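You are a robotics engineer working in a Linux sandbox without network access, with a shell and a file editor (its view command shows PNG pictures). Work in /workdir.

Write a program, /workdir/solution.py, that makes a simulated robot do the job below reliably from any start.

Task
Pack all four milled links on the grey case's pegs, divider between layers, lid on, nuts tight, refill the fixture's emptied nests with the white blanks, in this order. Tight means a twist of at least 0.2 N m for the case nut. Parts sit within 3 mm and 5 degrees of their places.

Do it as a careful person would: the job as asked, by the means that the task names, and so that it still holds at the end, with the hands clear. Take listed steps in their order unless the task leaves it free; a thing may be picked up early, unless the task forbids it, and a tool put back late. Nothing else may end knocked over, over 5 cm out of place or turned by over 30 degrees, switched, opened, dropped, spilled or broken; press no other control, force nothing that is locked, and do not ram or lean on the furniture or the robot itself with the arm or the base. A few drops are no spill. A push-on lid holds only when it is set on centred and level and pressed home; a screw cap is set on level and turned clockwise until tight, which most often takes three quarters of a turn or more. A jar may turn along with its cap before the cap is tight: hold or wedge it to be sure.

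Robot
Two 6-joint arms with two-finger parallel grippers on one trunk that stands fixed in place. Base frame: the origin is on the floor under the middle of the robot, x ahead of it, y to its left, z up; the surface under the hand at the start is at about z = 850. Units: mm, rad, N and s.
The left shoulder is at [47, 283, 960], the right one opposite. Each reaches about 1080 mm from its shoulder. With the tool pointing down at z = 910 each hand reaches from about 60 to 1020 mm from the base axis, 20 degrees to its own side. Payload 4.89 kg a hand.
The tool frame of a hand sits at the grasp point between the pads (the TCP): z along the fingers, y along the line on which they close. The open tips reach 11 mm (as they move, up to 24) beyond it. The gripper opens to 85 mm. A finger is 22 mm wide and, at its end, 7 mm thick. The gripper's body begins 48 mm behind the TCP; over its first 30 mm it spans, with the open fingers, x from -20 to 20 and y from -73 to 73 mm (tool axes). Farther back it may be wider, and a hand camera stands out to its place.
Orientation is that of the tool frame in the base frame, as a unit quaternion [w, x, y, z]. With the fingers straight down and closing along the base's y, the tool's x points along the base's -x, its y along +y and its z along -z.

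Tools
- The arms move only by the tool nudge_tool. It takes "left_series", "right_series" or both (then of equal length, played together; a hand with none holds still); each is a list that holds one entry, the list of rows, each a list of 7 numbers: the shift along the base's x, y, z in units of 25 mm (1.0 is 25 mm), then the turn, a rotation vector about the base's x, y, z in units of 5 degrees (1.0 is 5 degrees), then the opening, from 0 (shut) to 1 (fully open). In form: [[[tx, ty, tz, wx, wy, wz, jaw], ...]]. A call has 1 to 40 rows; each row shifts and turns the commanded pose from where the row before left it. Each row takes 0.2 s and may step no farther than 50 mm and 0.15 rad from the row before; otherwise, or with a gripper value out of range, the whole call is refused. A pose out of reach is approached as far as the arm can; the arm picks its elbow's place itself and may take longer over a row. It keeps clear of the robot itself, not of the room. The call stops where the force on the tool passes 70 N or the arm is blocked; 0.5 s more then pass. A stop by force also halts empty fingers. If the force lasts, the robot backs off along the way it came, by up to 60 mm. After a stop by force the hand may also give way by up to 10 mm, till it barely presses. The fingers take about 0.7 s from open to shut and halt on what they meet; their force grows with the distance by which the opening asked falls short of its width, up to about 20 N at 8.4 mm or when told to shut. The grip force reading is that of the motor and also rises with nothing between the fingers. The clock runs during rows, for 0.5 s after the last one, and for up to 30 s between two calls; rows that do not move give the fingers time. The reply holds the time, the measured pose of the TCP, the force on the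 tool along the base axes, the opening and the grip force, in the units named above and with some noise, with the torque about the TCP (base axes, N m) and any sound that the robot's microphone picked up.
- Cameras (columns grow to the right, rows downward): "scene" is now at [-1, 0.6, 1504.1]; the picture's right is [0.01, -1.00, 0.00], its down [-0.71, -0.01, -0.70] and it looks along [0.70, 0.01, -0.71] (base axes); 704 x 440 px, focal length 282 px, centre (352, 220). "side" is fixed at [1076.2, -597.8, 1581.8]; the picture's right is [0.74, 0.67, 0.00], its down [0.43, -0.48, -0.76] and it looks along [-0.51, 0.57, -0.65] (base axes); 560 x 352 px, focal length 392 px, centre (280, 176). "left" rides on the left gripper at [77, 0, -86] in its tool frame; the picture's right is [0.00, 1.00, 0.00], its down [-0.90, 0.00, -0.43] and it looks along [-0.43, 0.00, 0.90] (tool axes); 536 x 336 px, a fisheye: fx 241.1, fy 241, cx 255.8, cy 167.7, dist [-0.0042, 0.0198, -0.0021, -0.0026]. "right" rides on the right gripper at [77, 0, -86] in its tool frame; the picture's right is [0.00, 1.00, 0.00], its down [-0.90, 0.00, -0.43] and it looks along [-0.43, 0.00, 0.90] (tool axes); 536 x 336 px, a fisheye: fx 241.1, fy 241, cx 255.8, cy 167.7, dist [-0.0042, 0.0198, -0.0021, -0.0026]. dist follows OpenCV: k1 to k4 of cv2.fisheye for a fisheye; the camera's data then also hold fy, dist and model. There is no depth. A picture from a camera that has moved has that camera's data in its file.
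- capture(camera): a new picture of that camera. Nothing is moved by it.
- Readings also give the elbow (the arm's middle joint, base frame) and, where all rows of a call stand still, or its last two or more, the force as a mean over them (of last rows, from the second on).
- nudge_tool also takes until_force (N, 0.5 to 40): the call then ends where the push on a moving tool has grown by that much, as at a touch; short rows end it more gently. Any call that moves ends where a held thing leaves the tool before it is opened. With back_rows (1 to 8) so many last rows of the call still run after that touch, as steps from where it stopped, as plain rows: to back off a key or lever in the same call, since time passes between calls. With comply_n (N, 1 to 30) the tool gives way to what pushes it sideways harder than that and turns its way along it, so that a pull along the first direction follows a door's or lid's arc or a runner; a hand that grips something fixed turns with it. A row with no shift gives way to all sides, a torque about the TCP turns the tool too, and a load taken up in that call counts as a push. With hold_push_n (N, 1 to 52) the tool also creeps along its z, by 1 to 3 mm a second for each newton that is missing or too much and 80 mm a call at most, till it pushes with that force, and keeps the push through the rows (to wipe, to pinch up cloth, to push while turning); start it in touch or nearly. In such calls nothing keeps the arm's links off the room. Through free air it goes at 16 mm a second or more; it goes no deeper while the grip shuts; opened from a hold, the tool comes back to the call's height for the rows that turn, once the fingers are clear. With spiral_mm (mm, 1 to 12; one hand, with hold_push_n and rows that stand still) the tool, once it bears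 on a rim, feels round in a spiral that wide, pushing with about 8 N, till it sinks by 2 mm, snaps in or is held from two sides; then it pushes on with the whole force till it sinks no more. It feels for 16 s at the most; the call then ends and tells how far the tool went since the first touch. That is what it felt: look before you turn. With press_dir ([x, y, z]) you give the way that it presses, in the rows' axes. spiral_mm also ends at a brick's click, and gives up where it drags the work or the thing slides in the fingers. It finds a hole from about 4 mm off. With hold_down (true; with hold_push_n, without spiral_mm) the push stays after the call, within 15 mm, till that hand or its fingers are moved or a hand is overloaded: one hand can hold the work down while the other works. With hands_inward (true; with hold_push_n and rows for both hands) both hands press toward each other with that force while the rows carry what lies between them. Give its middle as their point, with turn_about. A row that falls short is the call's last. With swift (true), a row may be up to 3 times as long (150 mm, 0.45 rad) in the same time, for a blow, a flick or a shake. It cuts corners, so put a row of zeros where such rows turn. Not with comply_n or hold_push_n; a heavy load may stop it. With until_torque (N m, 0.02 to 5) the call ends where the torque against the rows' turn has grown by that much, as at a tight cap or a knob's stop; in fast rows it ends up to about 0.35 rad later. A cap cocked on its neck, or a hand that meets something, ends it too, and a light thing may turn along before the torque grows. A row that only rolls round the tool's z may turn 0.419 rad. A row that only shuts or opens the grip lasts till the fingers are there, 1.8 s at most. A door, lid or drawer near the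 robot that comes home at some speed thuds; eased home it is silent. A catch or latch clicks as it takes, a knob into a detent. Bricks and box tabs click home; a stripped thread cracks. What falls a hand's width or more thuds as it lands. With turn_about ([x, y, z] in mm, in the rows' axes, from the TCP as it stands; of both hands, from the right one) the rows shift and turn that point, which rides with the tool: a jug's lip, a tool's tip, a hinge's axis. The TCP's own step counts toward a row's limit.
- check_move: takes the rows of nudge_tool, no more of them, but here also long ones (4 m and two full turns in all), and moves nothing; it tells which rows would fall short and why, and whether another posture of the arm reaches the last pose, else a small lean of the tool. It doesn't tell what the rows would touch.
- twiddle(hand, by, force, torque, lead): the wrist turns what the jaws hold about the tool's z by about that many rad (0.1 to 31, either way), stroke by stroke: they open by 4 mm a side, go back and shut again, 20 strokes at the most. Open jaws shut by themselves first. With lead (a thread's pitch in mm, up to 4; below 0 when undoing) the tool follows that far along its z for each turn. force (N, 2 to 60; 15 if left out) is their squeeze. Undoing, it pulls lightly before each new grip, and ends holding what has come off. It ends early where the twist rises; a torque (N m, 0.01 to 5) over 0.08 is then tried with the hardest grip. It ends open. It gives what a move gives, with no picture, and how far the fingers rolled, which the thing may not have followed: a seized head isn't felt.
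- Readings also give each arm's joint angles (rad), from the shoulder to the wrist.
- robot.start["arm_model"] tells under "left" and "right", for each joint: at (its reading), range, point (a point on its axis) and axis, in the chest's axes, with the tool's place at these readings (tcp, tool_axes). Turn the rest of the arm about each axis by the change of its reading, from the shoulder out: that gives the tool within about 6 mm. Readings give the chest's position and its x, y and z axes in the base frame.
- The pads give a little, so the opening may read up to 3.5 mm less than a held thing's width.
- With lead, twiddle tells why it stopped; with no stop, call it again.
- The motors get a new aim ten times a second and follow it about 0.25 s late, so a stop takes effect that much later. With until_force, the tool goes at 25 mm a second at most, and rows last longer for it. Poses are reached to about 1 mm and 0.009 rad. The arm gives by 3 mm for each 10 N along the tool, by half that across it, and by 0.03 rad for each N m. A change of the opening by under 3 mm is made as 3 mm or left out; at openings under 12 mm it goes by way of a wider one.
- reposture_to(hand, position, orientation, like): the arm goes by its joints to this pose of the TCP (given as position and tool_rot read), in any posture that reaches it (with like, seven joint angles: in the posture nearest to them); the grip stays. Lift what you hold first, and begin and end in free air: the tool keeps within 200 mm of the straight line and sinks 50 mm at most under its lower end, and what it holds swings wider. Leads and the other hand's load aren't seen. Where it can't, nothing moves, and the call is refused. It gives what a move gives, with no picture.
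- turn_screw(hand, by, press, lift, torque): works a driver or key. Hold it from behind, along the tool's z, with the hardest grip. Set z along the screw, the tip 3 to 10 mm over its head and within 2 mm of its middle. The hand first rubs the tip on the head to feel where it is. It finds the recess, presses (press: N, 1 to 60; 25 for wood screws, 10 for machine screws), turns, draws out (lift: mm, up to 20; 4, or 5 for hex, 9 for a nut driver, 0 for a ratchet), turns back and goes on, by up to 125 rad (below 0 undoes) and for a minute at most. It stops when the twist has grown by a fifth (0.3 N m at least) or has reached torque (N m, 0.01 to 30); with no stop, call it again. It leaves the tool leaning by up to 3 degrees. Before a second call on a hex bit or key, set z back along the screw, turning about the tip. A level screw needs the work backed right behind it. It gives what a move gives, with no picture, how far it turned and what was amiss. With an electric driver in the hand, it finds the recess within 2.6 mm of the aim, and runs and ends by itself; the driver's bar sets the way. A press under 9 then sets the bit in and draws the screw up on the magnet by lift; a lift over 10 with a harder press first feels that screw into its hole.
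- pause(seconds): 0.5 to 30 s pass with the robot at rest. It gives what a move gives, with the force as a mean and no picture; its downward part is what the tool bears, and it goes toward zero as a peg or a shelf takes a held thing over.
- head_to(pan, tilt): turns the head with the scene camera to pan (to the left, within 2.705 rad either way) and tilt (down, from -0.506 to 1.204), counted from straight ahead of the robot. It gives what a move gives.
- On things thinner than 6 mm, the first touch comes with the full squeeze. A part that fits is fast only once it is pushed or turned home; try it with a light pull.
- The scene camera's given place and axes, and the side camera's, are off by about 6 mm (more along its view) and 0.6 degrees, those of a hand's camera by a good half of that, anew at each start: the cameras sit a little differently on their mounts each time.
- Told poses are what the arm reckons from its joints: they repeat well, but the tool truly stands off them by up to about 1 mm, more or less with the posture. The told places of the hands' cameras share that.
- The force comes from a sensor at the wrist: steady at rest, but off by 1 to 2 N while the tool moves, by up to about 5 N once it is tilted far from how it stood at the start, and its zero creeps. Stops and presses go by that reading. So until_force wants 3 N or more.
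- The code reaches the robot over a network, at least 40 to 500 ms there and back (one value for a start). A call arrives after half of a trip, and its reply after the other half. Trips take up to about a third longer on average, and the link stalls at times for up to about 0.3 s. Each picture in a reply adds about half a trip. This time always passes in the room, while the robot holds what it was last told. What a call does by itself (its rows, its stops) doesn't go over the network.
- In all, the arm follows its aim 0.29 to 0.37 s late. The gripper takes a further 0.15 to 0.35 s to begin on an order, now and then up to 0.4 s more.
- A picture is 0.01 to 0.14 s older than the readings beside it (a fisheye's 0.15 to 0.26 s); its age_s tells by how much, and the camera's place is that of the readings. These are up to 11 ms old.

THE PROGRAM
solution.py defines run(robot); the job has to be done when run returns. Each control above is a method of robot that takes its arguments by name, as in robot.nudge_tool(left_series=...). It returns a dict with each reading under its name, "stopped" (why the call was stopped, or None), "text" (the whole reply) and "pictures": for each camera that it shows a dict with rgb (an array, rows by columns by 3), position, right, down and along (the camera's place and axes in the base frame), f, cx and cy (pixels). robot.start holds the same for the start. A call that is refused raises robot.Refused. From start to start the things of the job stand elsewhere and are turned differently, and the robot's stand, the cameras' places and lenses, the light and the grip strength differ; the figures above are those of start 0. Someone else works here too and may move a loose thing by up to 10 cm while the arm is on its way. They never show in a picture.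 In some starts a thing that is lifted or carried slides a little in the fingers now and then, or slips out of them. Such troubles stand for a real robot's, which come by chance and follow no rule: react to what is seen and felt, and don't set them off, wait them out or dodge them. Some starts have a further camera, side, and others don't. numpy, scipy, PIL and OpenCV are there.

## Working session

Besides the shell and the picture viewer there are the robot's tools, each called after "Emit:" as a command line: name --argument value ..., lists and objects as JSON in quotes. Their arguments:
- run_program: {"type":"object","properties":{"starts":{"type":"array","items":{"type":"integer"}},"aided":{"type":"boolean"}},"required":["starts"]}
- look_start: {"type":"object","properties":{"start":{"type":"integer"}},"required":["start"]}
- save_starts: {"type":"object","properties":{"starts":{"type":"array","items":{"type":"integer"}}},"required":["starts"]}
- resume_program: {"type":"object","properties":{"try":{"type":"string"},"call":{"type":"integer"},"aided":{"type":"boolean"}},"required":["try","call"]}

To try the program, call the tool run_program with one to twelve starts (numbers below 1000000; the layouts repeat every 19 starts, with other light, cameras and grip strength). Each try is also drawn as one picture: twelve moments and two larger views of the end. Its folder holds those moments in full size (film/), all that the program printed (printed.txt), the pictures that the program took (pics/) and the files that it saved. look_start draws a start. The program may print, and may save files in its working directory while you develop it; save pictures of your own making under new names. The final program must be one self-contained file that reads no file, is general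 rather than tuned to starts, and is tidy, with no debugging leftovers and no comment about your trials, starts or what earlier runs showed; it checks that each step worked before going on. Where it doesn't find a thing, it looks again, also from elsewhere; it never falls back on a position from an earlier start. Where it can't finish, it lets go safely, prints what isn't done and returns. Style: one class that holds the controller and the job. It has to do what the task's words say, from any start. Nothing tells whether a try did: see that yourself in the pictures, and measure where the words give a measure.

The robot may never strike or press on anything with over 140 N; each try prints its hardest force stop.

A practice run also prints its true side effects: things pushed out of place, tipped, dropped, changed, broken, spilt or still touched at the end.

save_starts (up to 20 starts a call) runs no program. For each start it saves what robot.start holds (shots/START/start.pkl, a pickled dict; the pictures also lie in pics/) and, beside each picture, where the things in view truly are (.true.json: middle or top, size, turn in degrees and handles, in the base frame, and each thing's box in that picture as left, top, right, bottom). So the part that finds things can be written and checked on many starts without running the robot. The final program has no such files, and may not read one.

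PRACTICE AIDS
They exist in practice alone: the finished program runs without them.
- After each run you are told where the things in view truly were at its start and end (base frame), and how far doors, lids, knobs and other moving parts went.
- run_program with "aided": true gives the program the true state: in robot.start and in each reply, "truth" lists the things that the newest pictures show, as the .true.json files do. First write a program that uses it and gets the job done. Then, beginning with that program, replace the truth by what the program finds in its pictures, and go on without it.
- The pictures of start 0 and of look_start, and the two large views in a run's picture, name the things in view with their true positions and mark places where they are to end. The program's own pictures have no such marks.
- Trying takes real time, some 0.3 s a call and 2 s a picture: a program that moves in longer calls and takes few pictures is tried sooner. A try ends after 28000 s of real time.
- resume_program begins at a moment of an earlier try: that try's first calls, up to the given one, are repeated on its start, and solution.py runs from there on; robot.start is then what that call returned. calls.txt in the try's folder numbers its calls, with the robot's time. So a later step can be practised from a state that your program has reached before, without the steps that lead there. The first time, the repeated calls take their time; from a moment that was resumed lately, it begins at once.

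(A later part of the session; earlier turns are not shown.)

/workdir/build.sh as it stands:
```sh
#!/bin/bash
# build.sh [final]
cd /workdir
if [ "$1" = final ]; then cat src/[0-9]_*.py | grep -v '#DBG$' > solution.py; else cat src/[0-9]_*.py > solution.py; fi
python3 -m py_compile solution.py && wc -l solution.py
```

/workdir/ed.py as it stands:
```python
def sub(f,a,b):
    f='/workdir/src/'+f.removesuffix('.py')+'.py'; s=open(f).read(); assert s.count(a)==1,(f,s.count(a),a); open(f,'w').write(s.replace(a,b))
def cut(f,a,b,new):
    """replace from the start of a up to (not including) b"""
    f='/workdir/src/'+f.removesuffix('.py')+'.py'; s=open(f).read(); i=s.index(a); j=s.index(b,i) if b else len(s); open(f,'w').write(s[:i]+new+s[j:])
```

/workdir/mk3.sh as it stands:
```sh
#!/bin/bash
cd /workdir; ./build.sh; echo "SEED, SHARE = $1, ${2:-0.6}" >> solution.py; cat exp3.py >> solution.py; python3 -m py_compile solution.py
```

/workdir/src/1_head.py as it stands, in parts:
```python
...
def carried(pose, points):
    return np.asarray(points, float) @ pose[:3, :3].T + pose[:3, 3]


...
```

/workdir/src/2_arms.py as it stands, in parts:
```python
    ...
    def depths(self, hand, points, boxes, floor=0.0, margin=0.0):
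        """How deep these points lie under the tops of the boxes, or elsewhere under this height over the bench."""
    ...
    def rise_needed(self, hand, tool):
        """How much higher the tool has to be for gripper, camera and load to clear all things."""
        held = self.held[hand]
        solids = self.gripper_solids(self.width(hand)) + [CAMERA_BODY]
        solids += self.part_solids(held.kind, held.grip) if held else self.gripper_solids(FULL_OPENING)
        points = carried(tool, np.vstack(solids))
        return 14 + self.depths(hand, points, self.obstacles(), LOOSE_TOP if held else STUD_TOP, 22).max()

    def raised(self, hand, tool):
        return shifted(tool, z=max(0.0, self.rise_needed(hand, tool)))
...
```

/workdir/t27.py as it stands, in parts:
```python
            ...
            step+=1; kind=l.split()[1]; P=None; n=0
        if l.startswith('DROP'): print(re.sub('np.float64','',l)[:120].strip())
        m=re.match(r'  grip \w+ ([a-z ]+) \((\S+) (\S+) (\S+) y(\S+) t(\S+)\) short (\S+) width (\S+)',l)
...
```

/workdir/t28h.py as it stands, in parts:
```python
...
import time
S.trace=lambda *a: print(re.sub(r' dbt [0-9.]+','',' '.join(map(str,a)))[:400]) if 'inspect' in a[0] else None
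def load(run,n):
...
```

Emit:
run_program --starts '[15,17,7,3,11]' --aided true

```text
start 15: the program ran to its end; ended at 397 s after 172 calls; force stops 0; side effects: none; picture: runs/032_start15/film.png
truly, at the start (base frame, mm): milled link middle [856.0, -49.0, 935.0], turned 0.0 degrees; milled link middle [856.0, 307.0, 935.0], turned 0.0 degrees; milled link middle [688.0, -500.0, 862.0], turned -2.0 degrees; milled link middle [756.0, -500.0, 862.0], turned 3.0 degrees; case divider middle [553.0, -12.0, 860.0], turned 92.0 degrees; case lid middle [437.0, -263.0, 861.0], turned 94.0 degrees; case nut middle [550.0, -198.0, 858.0], turned -6.0 degrees; case nut middle [512.0, -130.0, 858.0], turned -3.0 degrees; white blank middle [560.0, 101.0, 858.0], turned 82.0 degrees; white blank middle [554.0, 214.0, 858.0], turned 161.0 degrees
truly, at the end (base frame, mm): milled link middle [676.0, -175.0, 862.0], turned 0.0 degrees; milled link middle [734.0, -175.0, 862.0], turned 180.0 degrees; milled link middle [688.0, -500.0, 862.0], turned -2.0 degrees; milled link middle [756.0, -500.0, 862.0], turned 3.0 degrees; case divider middle [555.0, -17.0, 860.0], turned 93.0 degrees; case lid middle [437.0, -263.0, 861.0], turned 94.0 degrees; case nut middle [550.0, -198.0, 858.0], turned -6.0 degrees; case nut middle [512.0, -130.0, 858.0], turned -3.0 degrees; white blank middle [557.0, 81.0, 858.0], turned 111.0 degrees; white blank middle [554.0, 214.0, 858.0], turned 161.0 degrees; aluminium blank middle [688.0, -330.0, 862.0], turned 2.0 degrees
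truly, parts that move: sliding jaw slides from -1 (shut) to 12 (open) mm: 0.1 at the start, 0.1 to 0.3 on the way, 0.3 at the end; spindle guard turns from 0 (shut) to 100 (open) degrees: 0 at the start, 0 to 0 on the way, 0 at the end; far left ball plunger slides from 0 (shut) to 2 (open) mm: -0 at the start, -0 to -0 on the way, -0 at the end; far right ball plunger slides from 0 (shut) to 2 (open) mm: 0.1 at the start, 0.1 to 0.1 on the way, 0.1 at the end; near left ball plunger slides from 0 (shut) to 2 (open) mm: -0 at the start, -0 to -0 on the way, -0 at the end
Setback: the link lay too close to other things to be gripped.
Setback: the link slipped out of the fingers.
OK left nest
OK right nest

start 17: the program ran to its end; ended at 411 s after 191 calls; force stops 0; side effects: none; picture: runs/032_start17/film.png
truly, at the start (base frame, mm): milled link middle [856.0, 1.0, 935.0], turned 0.0 degrees; milled link middle [856.0, 357.0, 935.0], turned 0.0 degrees; milled link middle [688.0, -450.0, 862.0], turned -2.0 degrees; milled link middle [756.0, -450.0, 862.0], turned 3.0 degrees; case divider middle [564.0, 39.0, 860.0], turned 103.0 degrees; case lid middle [533.0, -311.0, 861.0], turned 100.0 degrees; case nut middle [486.0, -127.0, 858.0], turned 11.0 degrees; case nut middle [518.0, -76.0, 858.0], turned 36.0 degrees; white blank middle [513.0, 153.0, 858.0], turned -97.0 degrees; white blank middle [572.0, 247.0, 858.0], turned 85.0 degrees; aluminium blank middle [688.0, -280.0, 862.0], turned 2.0 degrees; four-nest fixture middle [866.0, 185.0, 922.0], turned 0.0 degrees; link case middle [705.0, -125.0, 879.0], turned 0.0 degrees
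truly, at the end (base frame, mm): milled link middle [676.0, -125.0, 862.0], turned 0.0 degrees; milled link middle [734.0, -125.0, 862.0], turned 180.0 degrees; milled link middle [688.0, -450.0, 862.0], turned -2.0 degrees; milled link middle [756.0, -450.0, 862.0], turned 3.0 degrees; case divider middle [325.0, -110.0, 860.0], turned 157.0 degrees; case lid middle [533.0, -311.0, 861.0], turned 100.0 degrees; case nut middle [486.0, -127.0, 858.0], turned 11.0 degrees; case nut middle [518.0, -76.0, 858.0], turned 36.0 degrees; white blank middle [513.0, 153.0, 858.0], turned -97.0 degrees; white blank middle [572.0, 247.0, 858.0], turned 85.0 degrees; aluminium blank middle [688.0, -280.0, 862.0], turned 2.0 degrees
truly, parts that move: sliding jaw slides from -1 (shut) to 12 (open) mm: 0.1 at the start, 0.1 to 0.1 on the way, 0.1 at the end; spindle guard turns from 0 (shut) to 100 (open) degrees: 0 at the start, 0 to 0 on the way, 0 at the end; far left ball plunger slides from 0 (shut) to 2 (open) mm: -0 at the start, -0 to -0 on the way, -0 at the end; near left ball plunger slides from 0 (shut) to 2 (open) mm: -0 at the start, -0 to -0 on the way, -0 at the end
Setback: the link lay too close to other things to be gripped.
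OK left nest
OK right nest

start 7: the program ran to its end; ended at 416 s after 193 calls; force stops 0; side effects: none; picture: runs/032_start7/film.png
truly, at the start (base frame, mm): milled link middle [806.0, 1.0, 935.0], turned 0.0 degrees; milled link middle [806.0, 357.0, 935.0], turned 0.0 degrees; milled link middle [638.0, -450.0, 862.0], turned -2.0 degrees; milled link middle [706.0, -450.0, 862.0], turned 3.0 degrees; case divider middle [512.0, 28.0, 860.0], turned 96.0 degrees; case lid middle [412.0, -255.0, 861.0], turned 97.0 degrees; case nut middle [415.0, -85.0, 858.0], turned 4.0 degrees; case nut middle [462.0, -114.0, 858.0], turned 22.0 degrees; white blank middle [469.0, 153.0, 858.0], turned 107.0 degrees; white blank middle [512.0, 255.0, 858.0], turned 116.0 degrees; aluminium blank middle [638.0, -280.0, 862.0], turned 2.0 degrees; link case middle [655.0, -125.0, 879.0], turned 0.0 degrees; aluminium blank middle [706.0, -277.0, 862.0], turned -3.0 degrees; tray for blanks middle [745.0, -280.0, 861.0], turned 0.0 degrees; aluminium blank middle [774.0, -280.0, 862.0], turned 1.0 degrees
truly, at the end (base frame, mm): milled link middle [627.0, -126.0, 862.0], turned 0.0 degrees; milled link middle [684.0, -125.0, 862.0], turned 0.0 degrees; milled link middle [638.0, -450.0, 862.0], turned -2.0 degrees; milled link middle [706.0, -450.0, 862.0], turned 3.0 degrees; case divider middle [512.0, 28.0, 860.0], turned 96.0 degrees; case lid middle [412.0, -255.0, 861.0], turned 97.0 degrees; case nut middle [415.0, -85.0, 858.0], turned 4.0 degrees; case nut middle [462.0, -114.0, 858.0], turned 22.0 degrees; white blank middle [465.0, 153.0, 858.0], turned 107.0 degrees; white blank middle [512.0, 255.0, 858.0], turned 116.0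 degrees; aluminium blank middle [638.0, -280.0, 862.0], turned 2.0 degrees
truly, parts that move: vise screw turns from 0 (shut) to 1080 (open) degrees: 0 at the start, 0 to 0 on the way, 0 at the end; sliding jaw slides from -1 (shut) to 12 (open) mm: 0.1 at the start, 0.1 to 0.1 on the way, 0.1 at the end; near left ball plunger slides from 0 (shut) to 2 (open) mm: -0 at the start, -0 to -0 on the way, -0 at the end
Setback: the link lay too close to other things to be gripped.
Setback: the link lay too close to other things to be gripped.
OK left nest
OK right nest

start 3: the program ran to its end; ended at 314 s after 159 calls; force stops 0; side effects: none; picture: runs/032_start3/film.png
truly, at the start (base frame, mm): milled link middle [906.0, 1.0, 935.0], turned 0.0 degrees; milled link middle [906.0, 357.0, 935.0], turned 0.0 degrees; milled link middle [738.0, -450.0, 862.0], turned -2.0 degrees; milled link middle [806.0, -450.0, 862.0], turned 3.0 degrees; case divider middle [598.0, 36.0, 860.0], turned 101.0 degrees; case lid middle [593.0, -322.0, 861.0], turned 78.0 degrees; case nut middle [545.0, -111.0, 858.0], turned 10.0 degrees; case nut middle [592.0, -122.0, 858.0], turned -14.0 degrees; white blank middle [566.0, 149.0, 858.0], turned 88.0 degrees; white blank middle [584.0, 236.0, 858.0], turned 86.0 degrees; aluminium blank middle [738.0, -280.0, 862.0], turned 2.0 degrees; link case middle [755.0, -125.0, 879.0], turned 0.0 degrees; aluminium blank middle [806.0, -277.0, 862.0], turned -3.0 degrees; spindle guard middle [806.0, 548.0, 1343.0], turned to 0.0 degrees (shut 0.0, open 100.0); tray for blanks middle [845.0, -280.0, 861.0], turned 0.0 degrees
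truly, at the end (base frame, mm): milled link middle [726.0, -125.0, 862.0], turned 0.0 degrees; milled link middle [784.0, -125.0, 862.0], turned 180.0 degrees; milled link middle [738.0, -450.0, 862.0], turned -2.0 degrees; milled link middle [806.0, -450.0, 862.0], turned 3.0 degrees; case divider middle [598.0, 36.0, 860.0], turned 101.0 degrees; case lid middle [593.0, -322.0, 861.0], turned 78.0 degrees; case nut middle [545.0, -111.0, 858.0], turned 10.0 degrees; case nut middle [592.0, -122.0, 858.0], turned -14.0 degrees; white blank middle [566.0, 149.0, 858.0], turned 88.0 degrees; white blank middle [584.0, 236.0, 858.0], turned 86.0 degrees
truly, parts that move: spindle guard turns from 0 (shut) to 100 (open) degrees: 0 at the start, 0 to 0 on the way, 0 at the end; sliding jaw slides from -1 (shut) to 12 (open) mm: 0.1 at the start, 0.1 to 0.1 on the way, 0.1 at the end; near left ball plunger slides from 0 (shut) to 2 (open) mm: -0 at the start, -0 to -0 on the way, -0 at the end
Setback: the link slipped out of the fingers.
OK left nest
Setback: the link slipped out of the fingers.
OK right nest

start 11: the program ran to its end; ended at 449 s after 209 calls; force stops 0; side effects: none; picture: runs/032_start11/film.png
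truly, at the start (base frame, mm): milled link middle [806.0, 101.0, 935.0], turned 0.0 degrees; milled link middle [806.0, 457.0, 935.0], turned 0.0 degrees; milled link middle [638.0, -350.0, 862.0], turned -2.0 degrees; milled link middle [706.0, -350.0, 862.0], turned 3.0 degrees; case divider middle [521.0, 119.0, 860.0], turned 94.0 degrees; case lid middle [495.0, -225.0, 861.0], turned 91.0 degrees; case nut middle [478.0, -48.0, 858.0], turned -30.0 degrees; case nut middle [457.0, 20.0, 858.0], turned -3.0 degrees; white blank middle [487.0, 249.0, 858.0], turned 85.0 degrees; white blank middle [465.0, 360.0, 858.0], turned -55.0 degrees; spindle guard middle [706.0, 648.0, 1343.0], turned to 0.0 degrees (shut 0.0, open 100.0); aluminium blank middle [865.0, 457.0, 935.0], turned 0.0 degrees; four-nest fixture middle [816.0, 285.0, 922.0], turned 0.0 degrees; link case middle [655.0, -25.0, 879.0], turned 0.0 degrees
truly, at the end (base frame, mm): milled link middle [626.0, -25.0, 862.0], turned 179.0 degrees; milled link middle [685.0, -25.0, 862.0], turned 180.0 degrees; milled link middle [638.0, -350.0, 862.0], turned -2.0 degrees; milled link middle [706.0, -350.0, 862.0], turned 3.0 degrees; case divider middle [521.0, 119.0, 860.0], turned 94.0 degrees; case lid middle [495.0, -225.0, 861.0], turned 91.0 degrees; case nut middle [478.0, -48.0, 858.0], turned -30.0 degrees; case nut middle [457.0, 20.0, 858.0], turned -3.0 degrees; white blank middle [464.0, 245.0, 858.0], turned 90.0 degrees; white blank middle [465.0, 360.0, 858.0], turned -55.0 degrees
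truly, parts that move: spindle guard turns from 0 (shut) to 100 (open) degrees: 0 at the start, 0 to 0 on the way, 0 at the end; vise screw turns from 0 (shut) to 1080 (open) degrees: 0 at the start, 0 to 0 on the way, 0 at the end; sliding jaw slides from -1 (shut) to 12 (open) mm: 0.1 at the start, 0.1 to 0.1 on the way, 0.1 at the end; far left ball plunger slides from 0 (shut) to 2 (open) mm: -0 at the start, -0 to -0 on the way, -0 at the end; far right ball plunger slides from 0 (shut) to 2 (open) mm: 0.1 at the start, 0.1 to 0.1 on the way, 0.1 at the end; near left ball plunger slides from 0 (shut) to 2 (open) mm: -0 at the start, -0 to -0 on the way, -0 at the end
Setback: the link lay too close to other things to be gripped.
Setback: the link lay too close to other things to be gripped.
Setback: the link lay too close to other things to be gripped.
OK left nest
Setback: the link lay too close to other things to be gripped.
OK right nest
```

```bash
cd /workdir && for s in 17 15 3 11; do echo "######## $s"; sed -n '/calibrate left/,$p' runs/032_start$s/log.txt | grep -E "DROP|SETBACK|seize|  drag|  grip|harness|blocked|laid" | sed -E 's/ hol [0-9.]+ seen [0-9.]+//g; s/ dbt [0-9.]+//g; s/np.float64//g; s/array//g' | cut -c1-150; done
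```

```text
######## 17
  grip left link (856.7 338.7 955.7 y-89.94 t25.50) short 0.8 width 31.7 38.3 [-0.1, -0.5, -0.1]
DROPPED placed 1 (707.2 362.2 850.5 y65.48 t0.00) [(([-72., 360., -69.]), -20.0, 0)]
  seize <link (785.5 361.4 850.5 y70.04 t1.69) sup 0.96> ('left', (-23.8), ('(770.5 322.5 879.2 y-109.96 t25.06)', 5, 44.7))
  drag 0 (771.1 341.0 890.8 y-0.00 t15.00) (772.0 340.0 891.6 y-0.34 t15.06)
!!!!! SETBACK the link lay too close to other things to be gripped call 87 (755.5 361.4 850.5 y70.04 t1.69)
  seize <link (730.6 361.7 850.4 y71.56 t1.69) sup 0.99> ('left', (28.0), ('(727.7 355.6 878.8 y-108.44 t25.16)', 10, 0.0))
  grip left link (727.7 355.6 878.8 y-108.44 t25.16) short 0.9 width 32.0 38.6 [0.1, 0.1, 1.0]
  laid link 367.01029722394026 0 0.5
  grip right link (368.3 -8.8 877.3 y-90.07 t25.48) short 0.7 width 31.7 38.6 [0.0, -0.3, 0.6]
  grip left link (856.8 1.6 955.7 y89.86 t25.50) short 0.9 width 31.7 38.9 [0.0, 1.2, 0.7]
DROPPED placed 3 (707.0 10.9 850.5 y-8.60 t0.00) [(([-93.,  10., -69.]), -98.0, 0), (([-123., -126.,  -65.]), 180.0, 0), (([-152., -126.,  -48.]), 0.0
  seize <link (765.1 11.6 849.3 y-8.58 t1.51) sup 0.94> ('left', 26.4, ('(730.0 16.3 874.8 y-8.58 t1.51)', 10, 0.0))
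  grip left link (730.0 16.3 874.8 y-8.58 t1.51) short 0.8 width 32.0 37.9 [-0.1, 0.2, 0.7]
  laid link 367.01029722394026 0 33.9
  laid link 367.01029722394026 120 32.1
  laid link 367.01029722394026 -120 30.5
  grip right link (366.6 -131.7 880.4 y-88.67 t25.46) short 0.3 width 31.7 39.3 [0.6, -0.1, 0.2]
######## 15
  grip left link (855.1 289.1 955.7 y-90.05 t25.35) short 0.2 width 31.6 23.1 [0.1, 0.7, 0.6]
DROPPED placed 2 (696.1 286.9 850.5 y-48.51 t0.00) [(([-79., 340., -69.]), 24.0, 0)]
  seize <link (776.0 291.2 851.0 y-65.67 t0.56) sup 0.99> ('left', (-37.1), ('(765.9 314.0 878.9 y-65.67 t38.44)', 10, 62.2))
  drag -30 (761.5 310.2 891.5 y-30.38 t13.16) (762.6 309.9 891.3 y-30.32 t13.05)
!!!!! SETBACK the link lay too close to other things to be gripped call 81 (750.0 306.2 851.0 y-65.67 t0.56)
  seize <link (729.4 317.9 850.9 y-69.65 t2.82) sup 0.98> ('left', (27.1), ('(724.4 335.1 878.5 y110.35 t38.13)', 10, 0.0))
  grip left link (724.4 335.1 878.5 y110.35 t38.13) short 1.7 width 32.1 22.3 [-0.2, 1.2, 1.1]
!!!!! SETBACK the link slipped out of the fingers call 94 (396.6 26.2 886.8 y-87.71 t0.16)
  seize <link (442.7 85.8 850.4 y-80.83 t0.43) sup 0.99> ('left', (29.1), ('(442.9 85.9 876.4 y-80.83 t0.43)', 10, 0.0))
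  grip left link (442.9 85.9 876.4 y-80.83 t0.43) short 0.8 width 31.6 22.6 [-0.1, -0.2, 1.1]
  laid link 365.69002121711776 0 0.1
  grip right link (366.1 -5.4 877.5 y-90.36 t25.46) short 0.7 width 31.6 23.1 [1.0, -1.3, 3.7]
  grip left link (856.1 -47.5 955.5 y89.96 t31.94) short 0.8 width 31.6 23.1 [-0.1, 1.0, 0.0]
!!!!! harness the left arm did not reach its goal
  laid link 365.69002121711776 0 -0.3
  grip right link (365.7 -5.3 877.9 y-90.00 t25.50) short 0.5 width 31.6 22.6 [0.8, -1.4, 3.3]
######## 3
  grip left link (905.8 338.4 954.8 y-90.13 t25.61) short 1.2 width 31.5 23.0 [-0.4, -0.3, 0.0]
!!!!! harness the left arm did not reach its goal
!!!!! SETBACK the link slipped out of the fingers call 63 (417.6 -0.9 886.9 y89.61 t0.31)
  seize <link (468.4 -0.7 849.7 y75.88 t3.08) sup 0.91> ('left', 29.2, ('(467.0 -0.8 875.7 y75.88 t3.08)', 10, 0.0))
  grip left link (467.0 -0.8 875.7 y75.88 t3.08) short 0.4 width 31.9 22.8 [-0.2, -0.5, 0.3]
  laid link 415.78360976873466 0 -0.0
  grip right link (417.3 -7.8 877.9 y-89.86 t25.46) short 0.7 width 31.5 22.6 [-0.6, -0.4, 0.0]
  grip left link (905.7 3.8 954.4 y89.84 t38.08) short 0.6 width 31.5 22.7 [-0.9, -0.4, 0.6]
!!!!! harness the left arm did not reach its goal
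!!!!! SETBACK the link slipped out of the fingers call 117 (415.6 -0.1 886.3 y90.41 t0.32)
  seize <link (432.7 0.5 850.1 y84.65 t2.36) sup 0.90> ('left', 29.1, ('(431.7 0.9 876.1 y84.65 t2.36)', 10, 0.0))
  grip left link (431.7 0.9 876.1 y84.65 t2.36) short 0.2 width 31.9 23.4 [-0.5, -0.1, 0.2]
  laid link 415.78360976873466 0 -0.3
  grip right link (417.6 -7.9 878.4 y-90.24 t25.48) short 0.3 width 31.5 22.6 [-0.6, -0.9, -0.5]
######## 11
  grip left link (807.0 438.3 955.9 y-90.01 t25.59) short 0.9 width 31.6 25.7 [-1.6, -1.7, -0.8]
DROPPED placed 0 (562.8 286.0 849.8 y91.96 t0.00) [(([-195.,  185.,  -69.]), 179.0, 0)]
  seize <link (612.7 284.9 849.9 y88.78 t1.31) sup 1.00> ('left', (-34.2), ('(612.9 266.8 875.8 y88.78 t1.31)', 10, 61.5))
  drag 0 (606.1 262.8 890.0 y-0.00 t15.00) (606.0 263.0 891.6 y-0.02 t15.06)
!!!!! SETBACK the link lay too close to other things to be gripped call 80 (582.7 284.9 849.9 y88.78 t1.31)
  seize <link (590.0 285.1 849.7 y88.04 t2.25) sup 1.00> ('left', (-5.3), ('(592.6 330.0 877.2 y88.04 t38.23)', 10, 29.8))
  drag 0 (583.4 263.2 889.9 y-0.00 t15.00) (583.3 263.3 891.6 y-0.20 t14.93)
!!!!! SETBACK the link lay too close to other things to be gripped call 90 (560.0 285.1 849.7 y88.04 t2.25)
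  seize <link (588.6 285.6 849.6 y-90.10 t1.90) sup 1.00> ('left', (24.1), ('(589.6 330.5 877.1 y89.90 t38.29)', 10, 0.0))
  drag 0 (582.6 263.6 889.8 y-0.00 t15.00) (582.7 263.2 891.6 y0.21 t14.48)
!!!!! SETBACK the link lay too close to other things to be gripped call 99 (558.6 285.6 849.6 y-90.10 t1.90)
  seize <link (588.4 285.7 850.1 y-90.09 t1.50) sup 1.00> ('left', (23.7), ('(589.1 330.7 877.5 y89.91 t38.44)', 10, 0.0))
  grip left link (589.1 330.7 877.5 y89.91 t38.44) short 0.4 width 31.9 26.2 [0.0, 0.5, 2.9]
  laid link 317.3624710465514 0 0.4
  grip right link (316.9 -6.6 878.7 y-89.60 t25.48) short 0.3 width 31.6 25.4 [-0.1, 0.4, 1.7]
  grip left link (807.2 100.8 955.4 y90.00 t25.50) short 0.7 width 31.6 26.0 [-0.4, 1.0, 1.5]
DROPPED placed 2 (648.2 443.1 849.8 y-64.89 t0.00) [(([-83., 348., -69.]), 166.0, 0)]
  seize <link (725.0 447.9 850.0 y75.75 t1.36) sup 1.00> ('left', (-14.7), ('(718.7 420.5 877.4 y-104.25 t38.54)', 5, 37.1))
  drag -30 (725.1 468.0 890.5 y-30.38 t13.16) (725.5 468.6 891.3 y-30.40 t13.57)
!!!!! SETBACK the link lay too close to other things to be gripped call 169 (699.0 462.9 850.0 y75.75 t1.36)
  seize <link (678.4 477.7 849.5 y83.72 t0.90) sup 0.90> ('left', (28.8), ('(678.8 477.5 875.5 y83.72 t0.90)', 10, 0.0))
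  grip left link (678.8 477.5 875.5 y83.72 t0.90) short 0.5 width 31.9 25.8 [-0.5, 0.0, 0.5]
  laid link 317.3624710465514 0 0.0
  grip right link (317.8 -7.1 878.5 y-90.29 t25.48) short 0.7 width 31.6 25.3 [-0.4, 1.7, 1.7]
```

```bash
cd /workdir && cat > e1.py <<'E'
from ed import *
sub('2_arms','''        points = carried(tool, np.vstack(solids))
        return 14 + self.depths(''','''        points = carried(tool, np.vstack(solids))
        lever = abs(carried(np.linalg.inv(held.grip), (0, 0, 18))[0]) if held else 0.0
        sag = 3 * max(0.0, lever - 12)  # a bar that is held by one end may swing down
        return 14 + sag + self.depths(''')
E
python3 e1.py && ./mk3.sh 11 0.35 && cat chk.sh
```

```text
1518 solution.py
#!/bin/bash
# chk.sh RUN : short digest of the logs
for r in /workdir/runs/$1_*; do echo "## $(basename $r) $(grep -c '^   picture' $r/log.txt) pics, $(grep -c '  probe' $r/log.txt) probes; case $(grep -m1 'near <case' $r/log.txt | sed -E 's/.*case \(([^ ]+ [^ ]+).*/\1/') -> $(grep 'near <closed' $r/log.txt | tail -1 | sed -E 's/.*case \(([^ ]+ [^ ]+) [^ ]+ (y[^ ]+).*/\1 \2/'); torque $(grep 'try torque' $r/log.txt | awk '{printf $3" "}'); nuts $(grep 'tight nut' $r/log.txt | sed -E 's/.* sup ([^ ]+) .*\[ *([^ ]+) +([^ ]+) +([^ ]+) .*/\1:\4/' | tr '\n' ' ')"; grep -E "SETBACK|STOPPED|SOUND" $r/log.txt | cut -c1-170; done
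```

Emit:
run_program --starts '[4,8,10,12,14,16]' --aided true

```text
start 4: the program ran to its end; ended at 1126 s after 493 calls; force stops 0; side effects: none; picture: runs/033_start4/film.png
truly, at the start (base frame, mm): milled link middle [856.0, 101.0, 935.0], turned 0.0 degrees; milled link middle [856.0, 457.0, 935.0], turned 0.0 degrees; milled link middle [688.0, -350.0, 862.0], turned -2.0 degrees; milled link middle [756.0, -350.0, 862.0], turned 3.0 degrees; case divider middle [564.0, 135.0, 860.0], turned 106.0 degrees; case lid middle [483.0, -186.0, 861.0], turned 100.0 degrees; case nut middle [506.0, 18.0, 858.0], turned -30.0 degrees; case nut middle [572.0, 3.0, 858.0], turned -16.0 degrees; white blank middle [553.0, 268.0, 858.0], turned 86.0 degrees; white blank middle [563.0, 330.0, 858.0], turned 96.0 degrees; aluminium blank middle [688.0, -180.0, 862.0], turned 2.0 degrees; link case middle [705.0, -25.0, 879.0], turned 0.0 degrees; aluminium blank middle [756.0, -177.0, 862.0], turned -3.0 degrees; tray for blanks middle [795.0, -180.0, 861.0], turned 0.0 degrees; aluminium blank middle [824.0, -180.0, 862.0], turned 1.0 degrees; spindle guard middle [756.0, 648.0, 1343.0], turned to 0.0 degrees (shut 0.0, open 100.0)
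truly, at the end (base frame, mm): milled link middle [736.0, -25.0, 881.0], turned 1.0 degrees; milled link middle [678.0, -25.0, 881.0], turned -180.0 degrees; milled link middle [677.0, -25.0, 862.0], turned 0.0 degrees; milled link middle [736.0, -25.0, 862.0], turned 1.0 degrees; case divider middle [707.0, -25.0, 880.0], turned -179.0 degrees; case lid middle [706.0, -25.0, 904.0], turned -179.0 degrees; case nut middle [788.0, -24.0, 905.0], turned 55.0 degrees; case nut middle [624.0, -26.0, 905.0], turned 63.0 degrees; white blank middle [857.0, 101.0, 935.0], turned 180.0 degrees; white blank middle [856.0, 457.0, 935.0], turned 0.0 degrees
truly, parts that move: spindle guard turns from 0 (shut) to 100 (open) degrees: 0 at the start, 0 to 0 on the way, 0 at the end; vise screw turns from 0 (shut) to 1080 (open) degrees: 0 at the start, 0 to 0 on the way, 0 at the end; sliding jaw slides from -1 (shut) to 12 (open) mm: 0.1 at the start, 0.1 to 0.1 on the way, 0.1 at the end; near left ball plunger slides from 0 (shut) to 2 (open) mm: -0 at the start, -0 to -0 on the way, -0 at the end
Setback: the link slipped out of the fingers.
Setback: the lid slipped out of the fingers.
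Setback: the lid slipped out of the fingers.
Setback: the lid slipped out of the fingers.
Setback: the blank slipped out of the fingers.
Setback: the blank slipped out of the fingers.
The job is done.

start 8: the program ran to its end; ended at 1069 s after 457 calls; force stops 0; side effects: none; picture: runs/033_start8/film.png
truly, at the start (base frame, mm): milled link middle [856.0, 1.0, 935.0], turned 0.0 degrees; milled link middle [856.0, 357.0, 935.0], turned 0.0 degrees; milled link middle [688.0, -450.0, 862.0], turned -2.0 degrees; milled link middle [756.0, -450.0, 862.0], turned 3.0 degrees; case divider middle [532.0, 20.0, 860.0], turned 93.0 degrees; case lid middle [534.0, -307.0, 861.0], turned 88.0 degrees; case nut middle [493.0, -145.0, 858.0], turned 17.0 degrees; case nut middle [574.0, -95.0, 858.0], turned -7.0 degrees; white blank middle [573.0, 138.0, 858.0], turned 81.0 degrees; white blank middle [510.0, 217.0, 858.0], turned 65.0 degrees
truly, at the end (base frame, mm): milled link middle [737.0, -125.0, 881.0], turned -1.0 degrees; milled link middle [680.0, -124.0, 881.0], turned 179.0 degrees; milled link middle [737.0, -125.0, 862.0], turned -1.0 degrees; milled link middle [679.0, -125.0, 862.0], turned -1.0 degrees; case divider middle [708.0, -124.0, 880.0], turned -1.0 degrees; case lid middle [708.0, -125.0, 904.0], turned 0.0 degrees; case nut middle [790.0, -125.0, 905.0], turned -88.0 degrees; case nut middle [626.0, -124.0, 905.0], turned 131.0 degrees; white blank middle [856.0, 357.0, 935.0], turned 0.0 degrees; white blank middle [856.0, 1.0, 935.0], turned 180.0 degrees; aluminium blank middle [688.0, -280.0, 862.0], turned 2.0 degrees
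truly, parts that move: sliding jaw slides from -1 (shut) to 12 (open) mm: 0.1 at the start, 0.1 to 0.1 on the way, 0.1 at the end; spindle guard turns from 0 (shut) to 100 (open) degrees: 0 at the start, 0 to 0 on the way, 0 at the end; near left ball plunger slides from 0 (shut) to 2 (open) mm: -0 at the start, -0 to -0 on the way, -0 at the end; near right ball plunger slides from 0 (shut) to 2 (open) mm: 0.1 at the start, 0.1 to 0.1 on the way, 0.1 at the end
Setback: the link slipped out of the fingers.
Setback: the link slipped out of the fingers.
Setback: the nut slipped out of the fingers.
Setback: the nut slipped out of the fingers.
The job is done.

start 10: the program ran to its end; ended at 1965 s after 721 calls; force stops 0; side effects: none; picture: runs/033_start10/film.png
truly, at the start (base frame, mm): milled link middle [806.0, 101.0, 935.0], turned 0.0 degrees; milled link middle [806.0, 457.0, 935.0], turned 0.0 degrees; milled link middle [638.0, -350.0, 862.0], turned -2.0 degrees; milled link middle [706.0, -350.0, 862.0], turned 3.0 degrees; case divider middle [516.0, 125.0, 860.0], turned 100.0 degrees; case lid middle [478.0, -215.0, 861.0], turned 89.0 degrees; case nut middle [477.0, -56.0, 858.0], turned -28.0 degrees; case nut middle [472.0, 11.0, 858.0], turned 105.0 degrees; white blank middle [500.0, 272.0, 858.0], turned 90.0 degrees; white blank middle [509.0, 361.0, 858.0], turned 71.0 degrees; aluminium blank middle [638.0, -180.0, 862.0], turned 2.0 degrees; link case middle [655.0, -25.0, 879.0], turned 0.0 degrees; aluminium blank middle [706.0, -177.0, 862.0], turned -3.0 degrees; spindle guard middle [706.0, 648.0, 1343.0], turned to 0.0 degrees (shut 0.0, open 100.0)
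truly, at the end (base frame, mm): milled link middle [685.0, -26.0, 881.0], turned -2.0 degrees; milled link middle [628.0, -24.0, 881.0], turned 178.0 degrees; milled link middle [628.0, -24.0, 862.0], turned -1.0 degrees; milled link middle [686.0, -26.0, 862.0], turned -1.0 degrees; case divider middle [656.0, -25.0, 880.0], turned 178.0 degrees; case lid middle [657.0, -25.0, 904.0], turned -1.0 degrees; case nut middle [739.0, -27.0, 905.0], turned -124.0 degrees; case nut middle [575.0, -24.0, 905.0], turned -76.0 degrees; white blank middle [547.0, 319.0, 866.0], turned -3.0 degrees; white blank middle [817.0, 98.0, 935.0], turned -178.0 degrees
truly, parts that move: spindle guard turns from 0 (shut) to 100 (open) degrees: 0 at the start, 0 to 0 on the way, 0 at the end; vise screw turns from 0 (shut) to 1080 (open) degrees: 0 at the start, 0 to 0 on the way, 0 at the end; sliding jaw slides from -1 (shut) to 12 (open) mm: 0.1 at the start, 0.1 to 6.9 on the way, 6.9 at the end; near left ball plunger slides from 0 (shut) to 2 (open) mm: -0 at the start, -0 to -0 on the way, -0 at the end
Setback: the link slipped out of the fingers.
Setback: the link slipped out of the fingers.
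Setback: the nut slipped out of the fingers.
Setback: the blank slipped out of the fingers.
Setback: the blank slipped out of the fingers.
Setback: the fingers did not get hold of the blank.
Setback: the fingers did not get hold of the blank.
Setback: the fingers did not get hold of the blank.
Setback: the fingers did not get hold of the blank.
Setback: the fingers did not get hold of the blank.
Setback: the fingers did not get hold of the blank.
Setback: the fingers did not get hold of the blank.
Setback: the fingers did not get hold of the blank.
Setback: the fingers did not get hold of the blank.
Setback: the fingers did not get hold of the blank.
Setback: the fingers did not get hold of the blank.
Setback: the fingers did not get hold of the blank.
Setback: the fingers did not get hold of the blank.
Stopped: too many setbacks. Not done: the left blank.

start 12: the program ran to its end; ended at 1768 s after 831 calls; force stops 0; side effects: none; picture: runs/033_start12/film.png
truly, at the start (base frame, mm): milled link middle [856.0, 51.0, 935.0], turned 0.0 degrees; milled link middle [856.0, 407.0, 935.0], turned 0.0 degrees; milled link middle [688.0, -400.0, 862.0], turned -2.0 degrees; milled link middle [756.0, -400.0, 862.0], turned 3.0 degrees; case divider middle [562.0, 87.0, 860.0], turned 88.0 degrees; case lid middle [554.0, -288.0, 861.0], turned 79.0 degrees; case nut middle [534.0, -128.0, 858.0], turned 91.0 degrees; case nut middle [524.0, -68.0, 858.0], turned 29.0 degrees; white blank middle [557.0, 204.0, 858.0], turned -106.0 degrees; white blank middle [575.0, 293.0, 858.0], turned 76.0 degrees; aluminium blank middle [688.0, -230.0, 862.0], turned 2.0 degrees; link case middle [705.0, -75.0, 879.0], turned 0.0 degrees
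truly, at the end (base frame, mm): milled link middle [735.0, -75.0, 881.0], turned -1.0 degrees; milled link middle [677.0, -73.0, 881.0], turned 179.0 degrees; milled link middle [676.0, -74.0, 862.0], turned 179.0 degrees; milled link middle [734.0, -75.0, 862.0], turned -1.0 degrees; case divider middle [706.0, -74.0, 880.0], turned 179.0 degrees; case lid middle [705.0, -74.0, 904.0], turned -1.0 degrees; case nut middle [624.0, -74.0, 905.0], turned 124.0 degrees; case nut middle [787.0, -76.0, 905.0], turned -43.0 degrees; white blank middle [856.0, 51.0, 935.0], turned 0.0 degrees; white blank middle [856.0, 407.0, 935.0], turned -180.0 degrees
truly, parts that move: sliding jaw slides from -1 (shut) to 12 (open) mm: 0.1 at the start, 0.1 to 0.1 on the way, 0.1 at the end; spindle guard turns from 0 (shut) to 100 (open) degrees: 0 at the start, 0 to 0 on the way, 0 at the end; near left ball plunger slides from 0 (shut) to 2 (open) mm: -0 at the start, -0 to -0 on the way, -0 at the end; far right ball plunger slides from 0 (shut) to 2 (open) mm: 0.1 at the start, 0.1 to 0.1 on the way, 0.1 at the end
Setback: the link slipped out of the fingers.
Setback: the link slipped out of the fingers.
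Setback: the nut slipped out of the fingers.
Setback: the nut slipped out of the fingers.
Setback: the nut slipped out of the fingers.
Setback: the blank slipped out of the fingers.
Setback: the blank slipped out of the fingers.
Setback: the blank slipped out of the fingers.
Setback: the blank slipped out of the fingers.
Setback: the fingers did not get hold of the blank.
Setback: the fingers did not get hold of the blank.
Setback: the fingers did not get hold of the blank.
Setback: the fingers did not get hold of the blank.
Setback: the fingers did not get hold of the blank.
Setback: the fingers did not get hold of the blank.
Setback: the fingers did not get hold of the blank.
Setback: the fingers did not get hold of the blank.
Setback: the fingers did not get hold of the blank.
Setback: the fingers did not get hold of the blank.
Setback: the fingers did not get hold of the blank.
The job is done.

start 14: the program ran to its end; ended at 944 s after 452 calls; force stops 0; side effects: none; picture: runs/033_start14/film.png
truly, at the start (base frame, mm): milled link middle [856.0, 101.0, 935.0], turned 0.0 degrees; milled link middle [856.0, 457.0, 935.0], turned 0.0 degrees; milled link middle [688.0, -350.0, 862.0], turned -2.0 degrees; milled link middle [756.0, -350.0, 862.0], turned 3.0 degrees; case divider middle [546.0, 140.0, 860.0], turned 91.0 degrees; case lid middle [527.0, -186.0, 861.0], turned 98.0 degrees; case nut middle [561.0, -25.0, 858.0], turned -3.0 degrees; case nut middle [492.0, 24.0, 858.0], turned -116.0 degrees; white blank middle [511.0, 253.0, 858.0], turned 85.0 degrees; white blank middle [491.0, 323.0, 858.0], turned 78.0 degrees; aluminium blank middle [688.0, -180.0, 862.0], turned 2.0 degrees; link case middle [705.0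, -25.0, 879.0], turned 0.0 degrees; aluminium blank middle [756.0, -177.0, 862.0], turned -3.0 degrees; tray for blanks middle [795.0, -180.0, 861.0], turned 0.0 degrees; aluminium blank middle [824.0, -180.0, 862.0], turned 1.0 degrees; four-nest fixture middle [866.0, 285.0, 922.0], turned 0.0 degrees
truly, at the end (base frame, mm): milled link middle [735.0, -25.0, 881.0], turned -1.0 degrees; milled link middle [678.0, -24.0, 881.0], turned 179.0 degrees; milled link middle [735.0, -26.0, 862.0], turned -1.0 degrees; milled link middle [677.0, -25.0, 862.0], turned -1.0 degrees; case divider middle [706.0, -25.0, 880.0], turned 179.0 degrees; case lid middle [706.0, -26.0, 904.0], turned -1.0 degrees; case nut middle [788.0, -27.0, 905.0], turned -16.0 degrees; case nut middle [624.0, -25.0, 905.0], turned 86.0 degrees; white blank middle [856.0, 457.0, 935.0], turned 0.0 degrees; white blank middle [856.0, 101.0, 935.0], turned -180.0 degrees
truly, parts that move: vise screw turns from 0 (shut) to 1080 (open) degrees: 0 at the start, 0 to 0 on the way, 0 at the end; sliding jaw slides from -1 (shut) to 12 (open) mm: 0.1 at the start, 0.1 to 0.1 on the way, 0.1 at the end; spindle guard turns from 0 (shut) to 100 (open) degrees: 0 at the start, 0 to 0 on the way, 0 at the end; near left ball plunger slides from 0 (shut) to 2 (open) mm: -0 at the start, -0 to -0 on the way, -0 at the end
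Setback: the link slipped out of the fingers.
Setback: the nut slipped out of the fingers.
Setback: the nut slipped out of the fingers.
Setback: the nut slipped out of the fingers.
The job is done.

start 16: the program ran to its end; ended at 4085 s after 1400 calls; force stops 0; side effects: none; picture: runs/033_start16/film.png
truly, at the start (base frame, mm): milled link middle [806.0, 101.0, 935.0], turned 0.0 degrees; milled link middle [806.0, 457.0, 935.0], turned 0.0 degrees; milled link middle [638.0, -350.0, 862.0], turned -2.0 degrees; milled link middle [706.0, -350.0, 862.0], turned 3.0 degrees; case divider middle [484.0, 121.0, 860.0], turned 92.0 degrees; case lid middle [476.0, -221.0, 861.0], turned 74.0 degrees; case nut middle [509.0, -68.0, 858.0], turned 9.0 degrees; case nut middle [512.0, 10.0, 858.0], turned 2.0 degrees; white blank middle [458.0, 251.0, 858.0], turned 79.0 degrees; white blank middle [515.0, 346.0, 858.0], turned 90.0 degrees; spindle guard middle [706.0, 648.0, 1343.0], turned to 0.0 degrees (shut 0.0, open 100.0); link case middle [655.0, -25.0, 879.0], turned 0.0 degrees; aluminium blank middle [638.0, -180.0, 862.0], turned 2.0 degrees
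truly, at the end (base frame, mm): milled link middle [685.0, -25.0, 881.0], turned 0.0 degrees; milled link middle [755.0, 397.0, 899.0], turned -60.0 degrees; milled link middle [626.0, -25.0, 862.0], turned 0.0 degrees; milled link middle [684.0, -25.0, 862.0], turned 0.0 degrees; case divider middle [656.0, -25.0, 880.0], turned -180.0 degrees; case lid middle [476.0, -221.0, 861.0], turned 74.0 degrees; case nut middle [509.0, -68.0, 858.0], turned 9.0 degrees; case nut middle [512.0, 10.0, 858.0], turned 2.0 degrees; white blank middle [458.0, 251.0, 858.0], turned 79.0 degrees; white blank middle [515.0, 346.0, 858.0], turned 90.0 degrees
truly, parts that move: spindle guard turns from 0 (shut) to 100 (open) degrees: 0 at the start, 0 to 0 on the way, 0 at the end; sliding jaw slides from -1 (shut) to 12 (open) mm: 0.1 at the start, 0.1 to 0.1 on the way, 0.1 at the end; near left ball plunger slides from 0 (shut) to 2 (open) mm: -0 at the start, -0 to -0 on the way, -0 at the end; far left ball plunger slides from 0 (shut) to 2 (open) mm: -0 at the start, -0 to -0 on the way, -0 at the end; far right ball plunger slides from 0 (shut) to 2 (open) mm: 0.1 at the start, 0.1 to 0.1 on the way, 0.1 at the end; vise screw turns from 0 (shut) to 1080 (open) degrees: 0 at the start, 0 to 0 on the way, 0 at the end
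Setback: the link slipped out of the fingers.
Setback: the link slipped out of the fingers.
Setback: the fingers did not get hold of the bar on edge.
Setback: the fingers did not get hold of the bar on edge.
Setback: the fingers did not get hold of the bar on edge.
Setback: the fingers did not get hold of the bar on edge.
Setback: the lost link was not found.
Setback: the fingers did not get hold of the link.
Setback: the fingers did not get hold of the bar on edge.
Setback: the lost link was not found.
Setback: the fingers did not get hold of the link.
Setback: the fingers did not get hold of the bar on edge.
Setback: the lost link was not found.
Setback: the fingers did not get hold of the link.
Stopped: too many setbacks. Not done: the fourth link, the lid, the far nut, the near nut, the right blank, the left blank.
```

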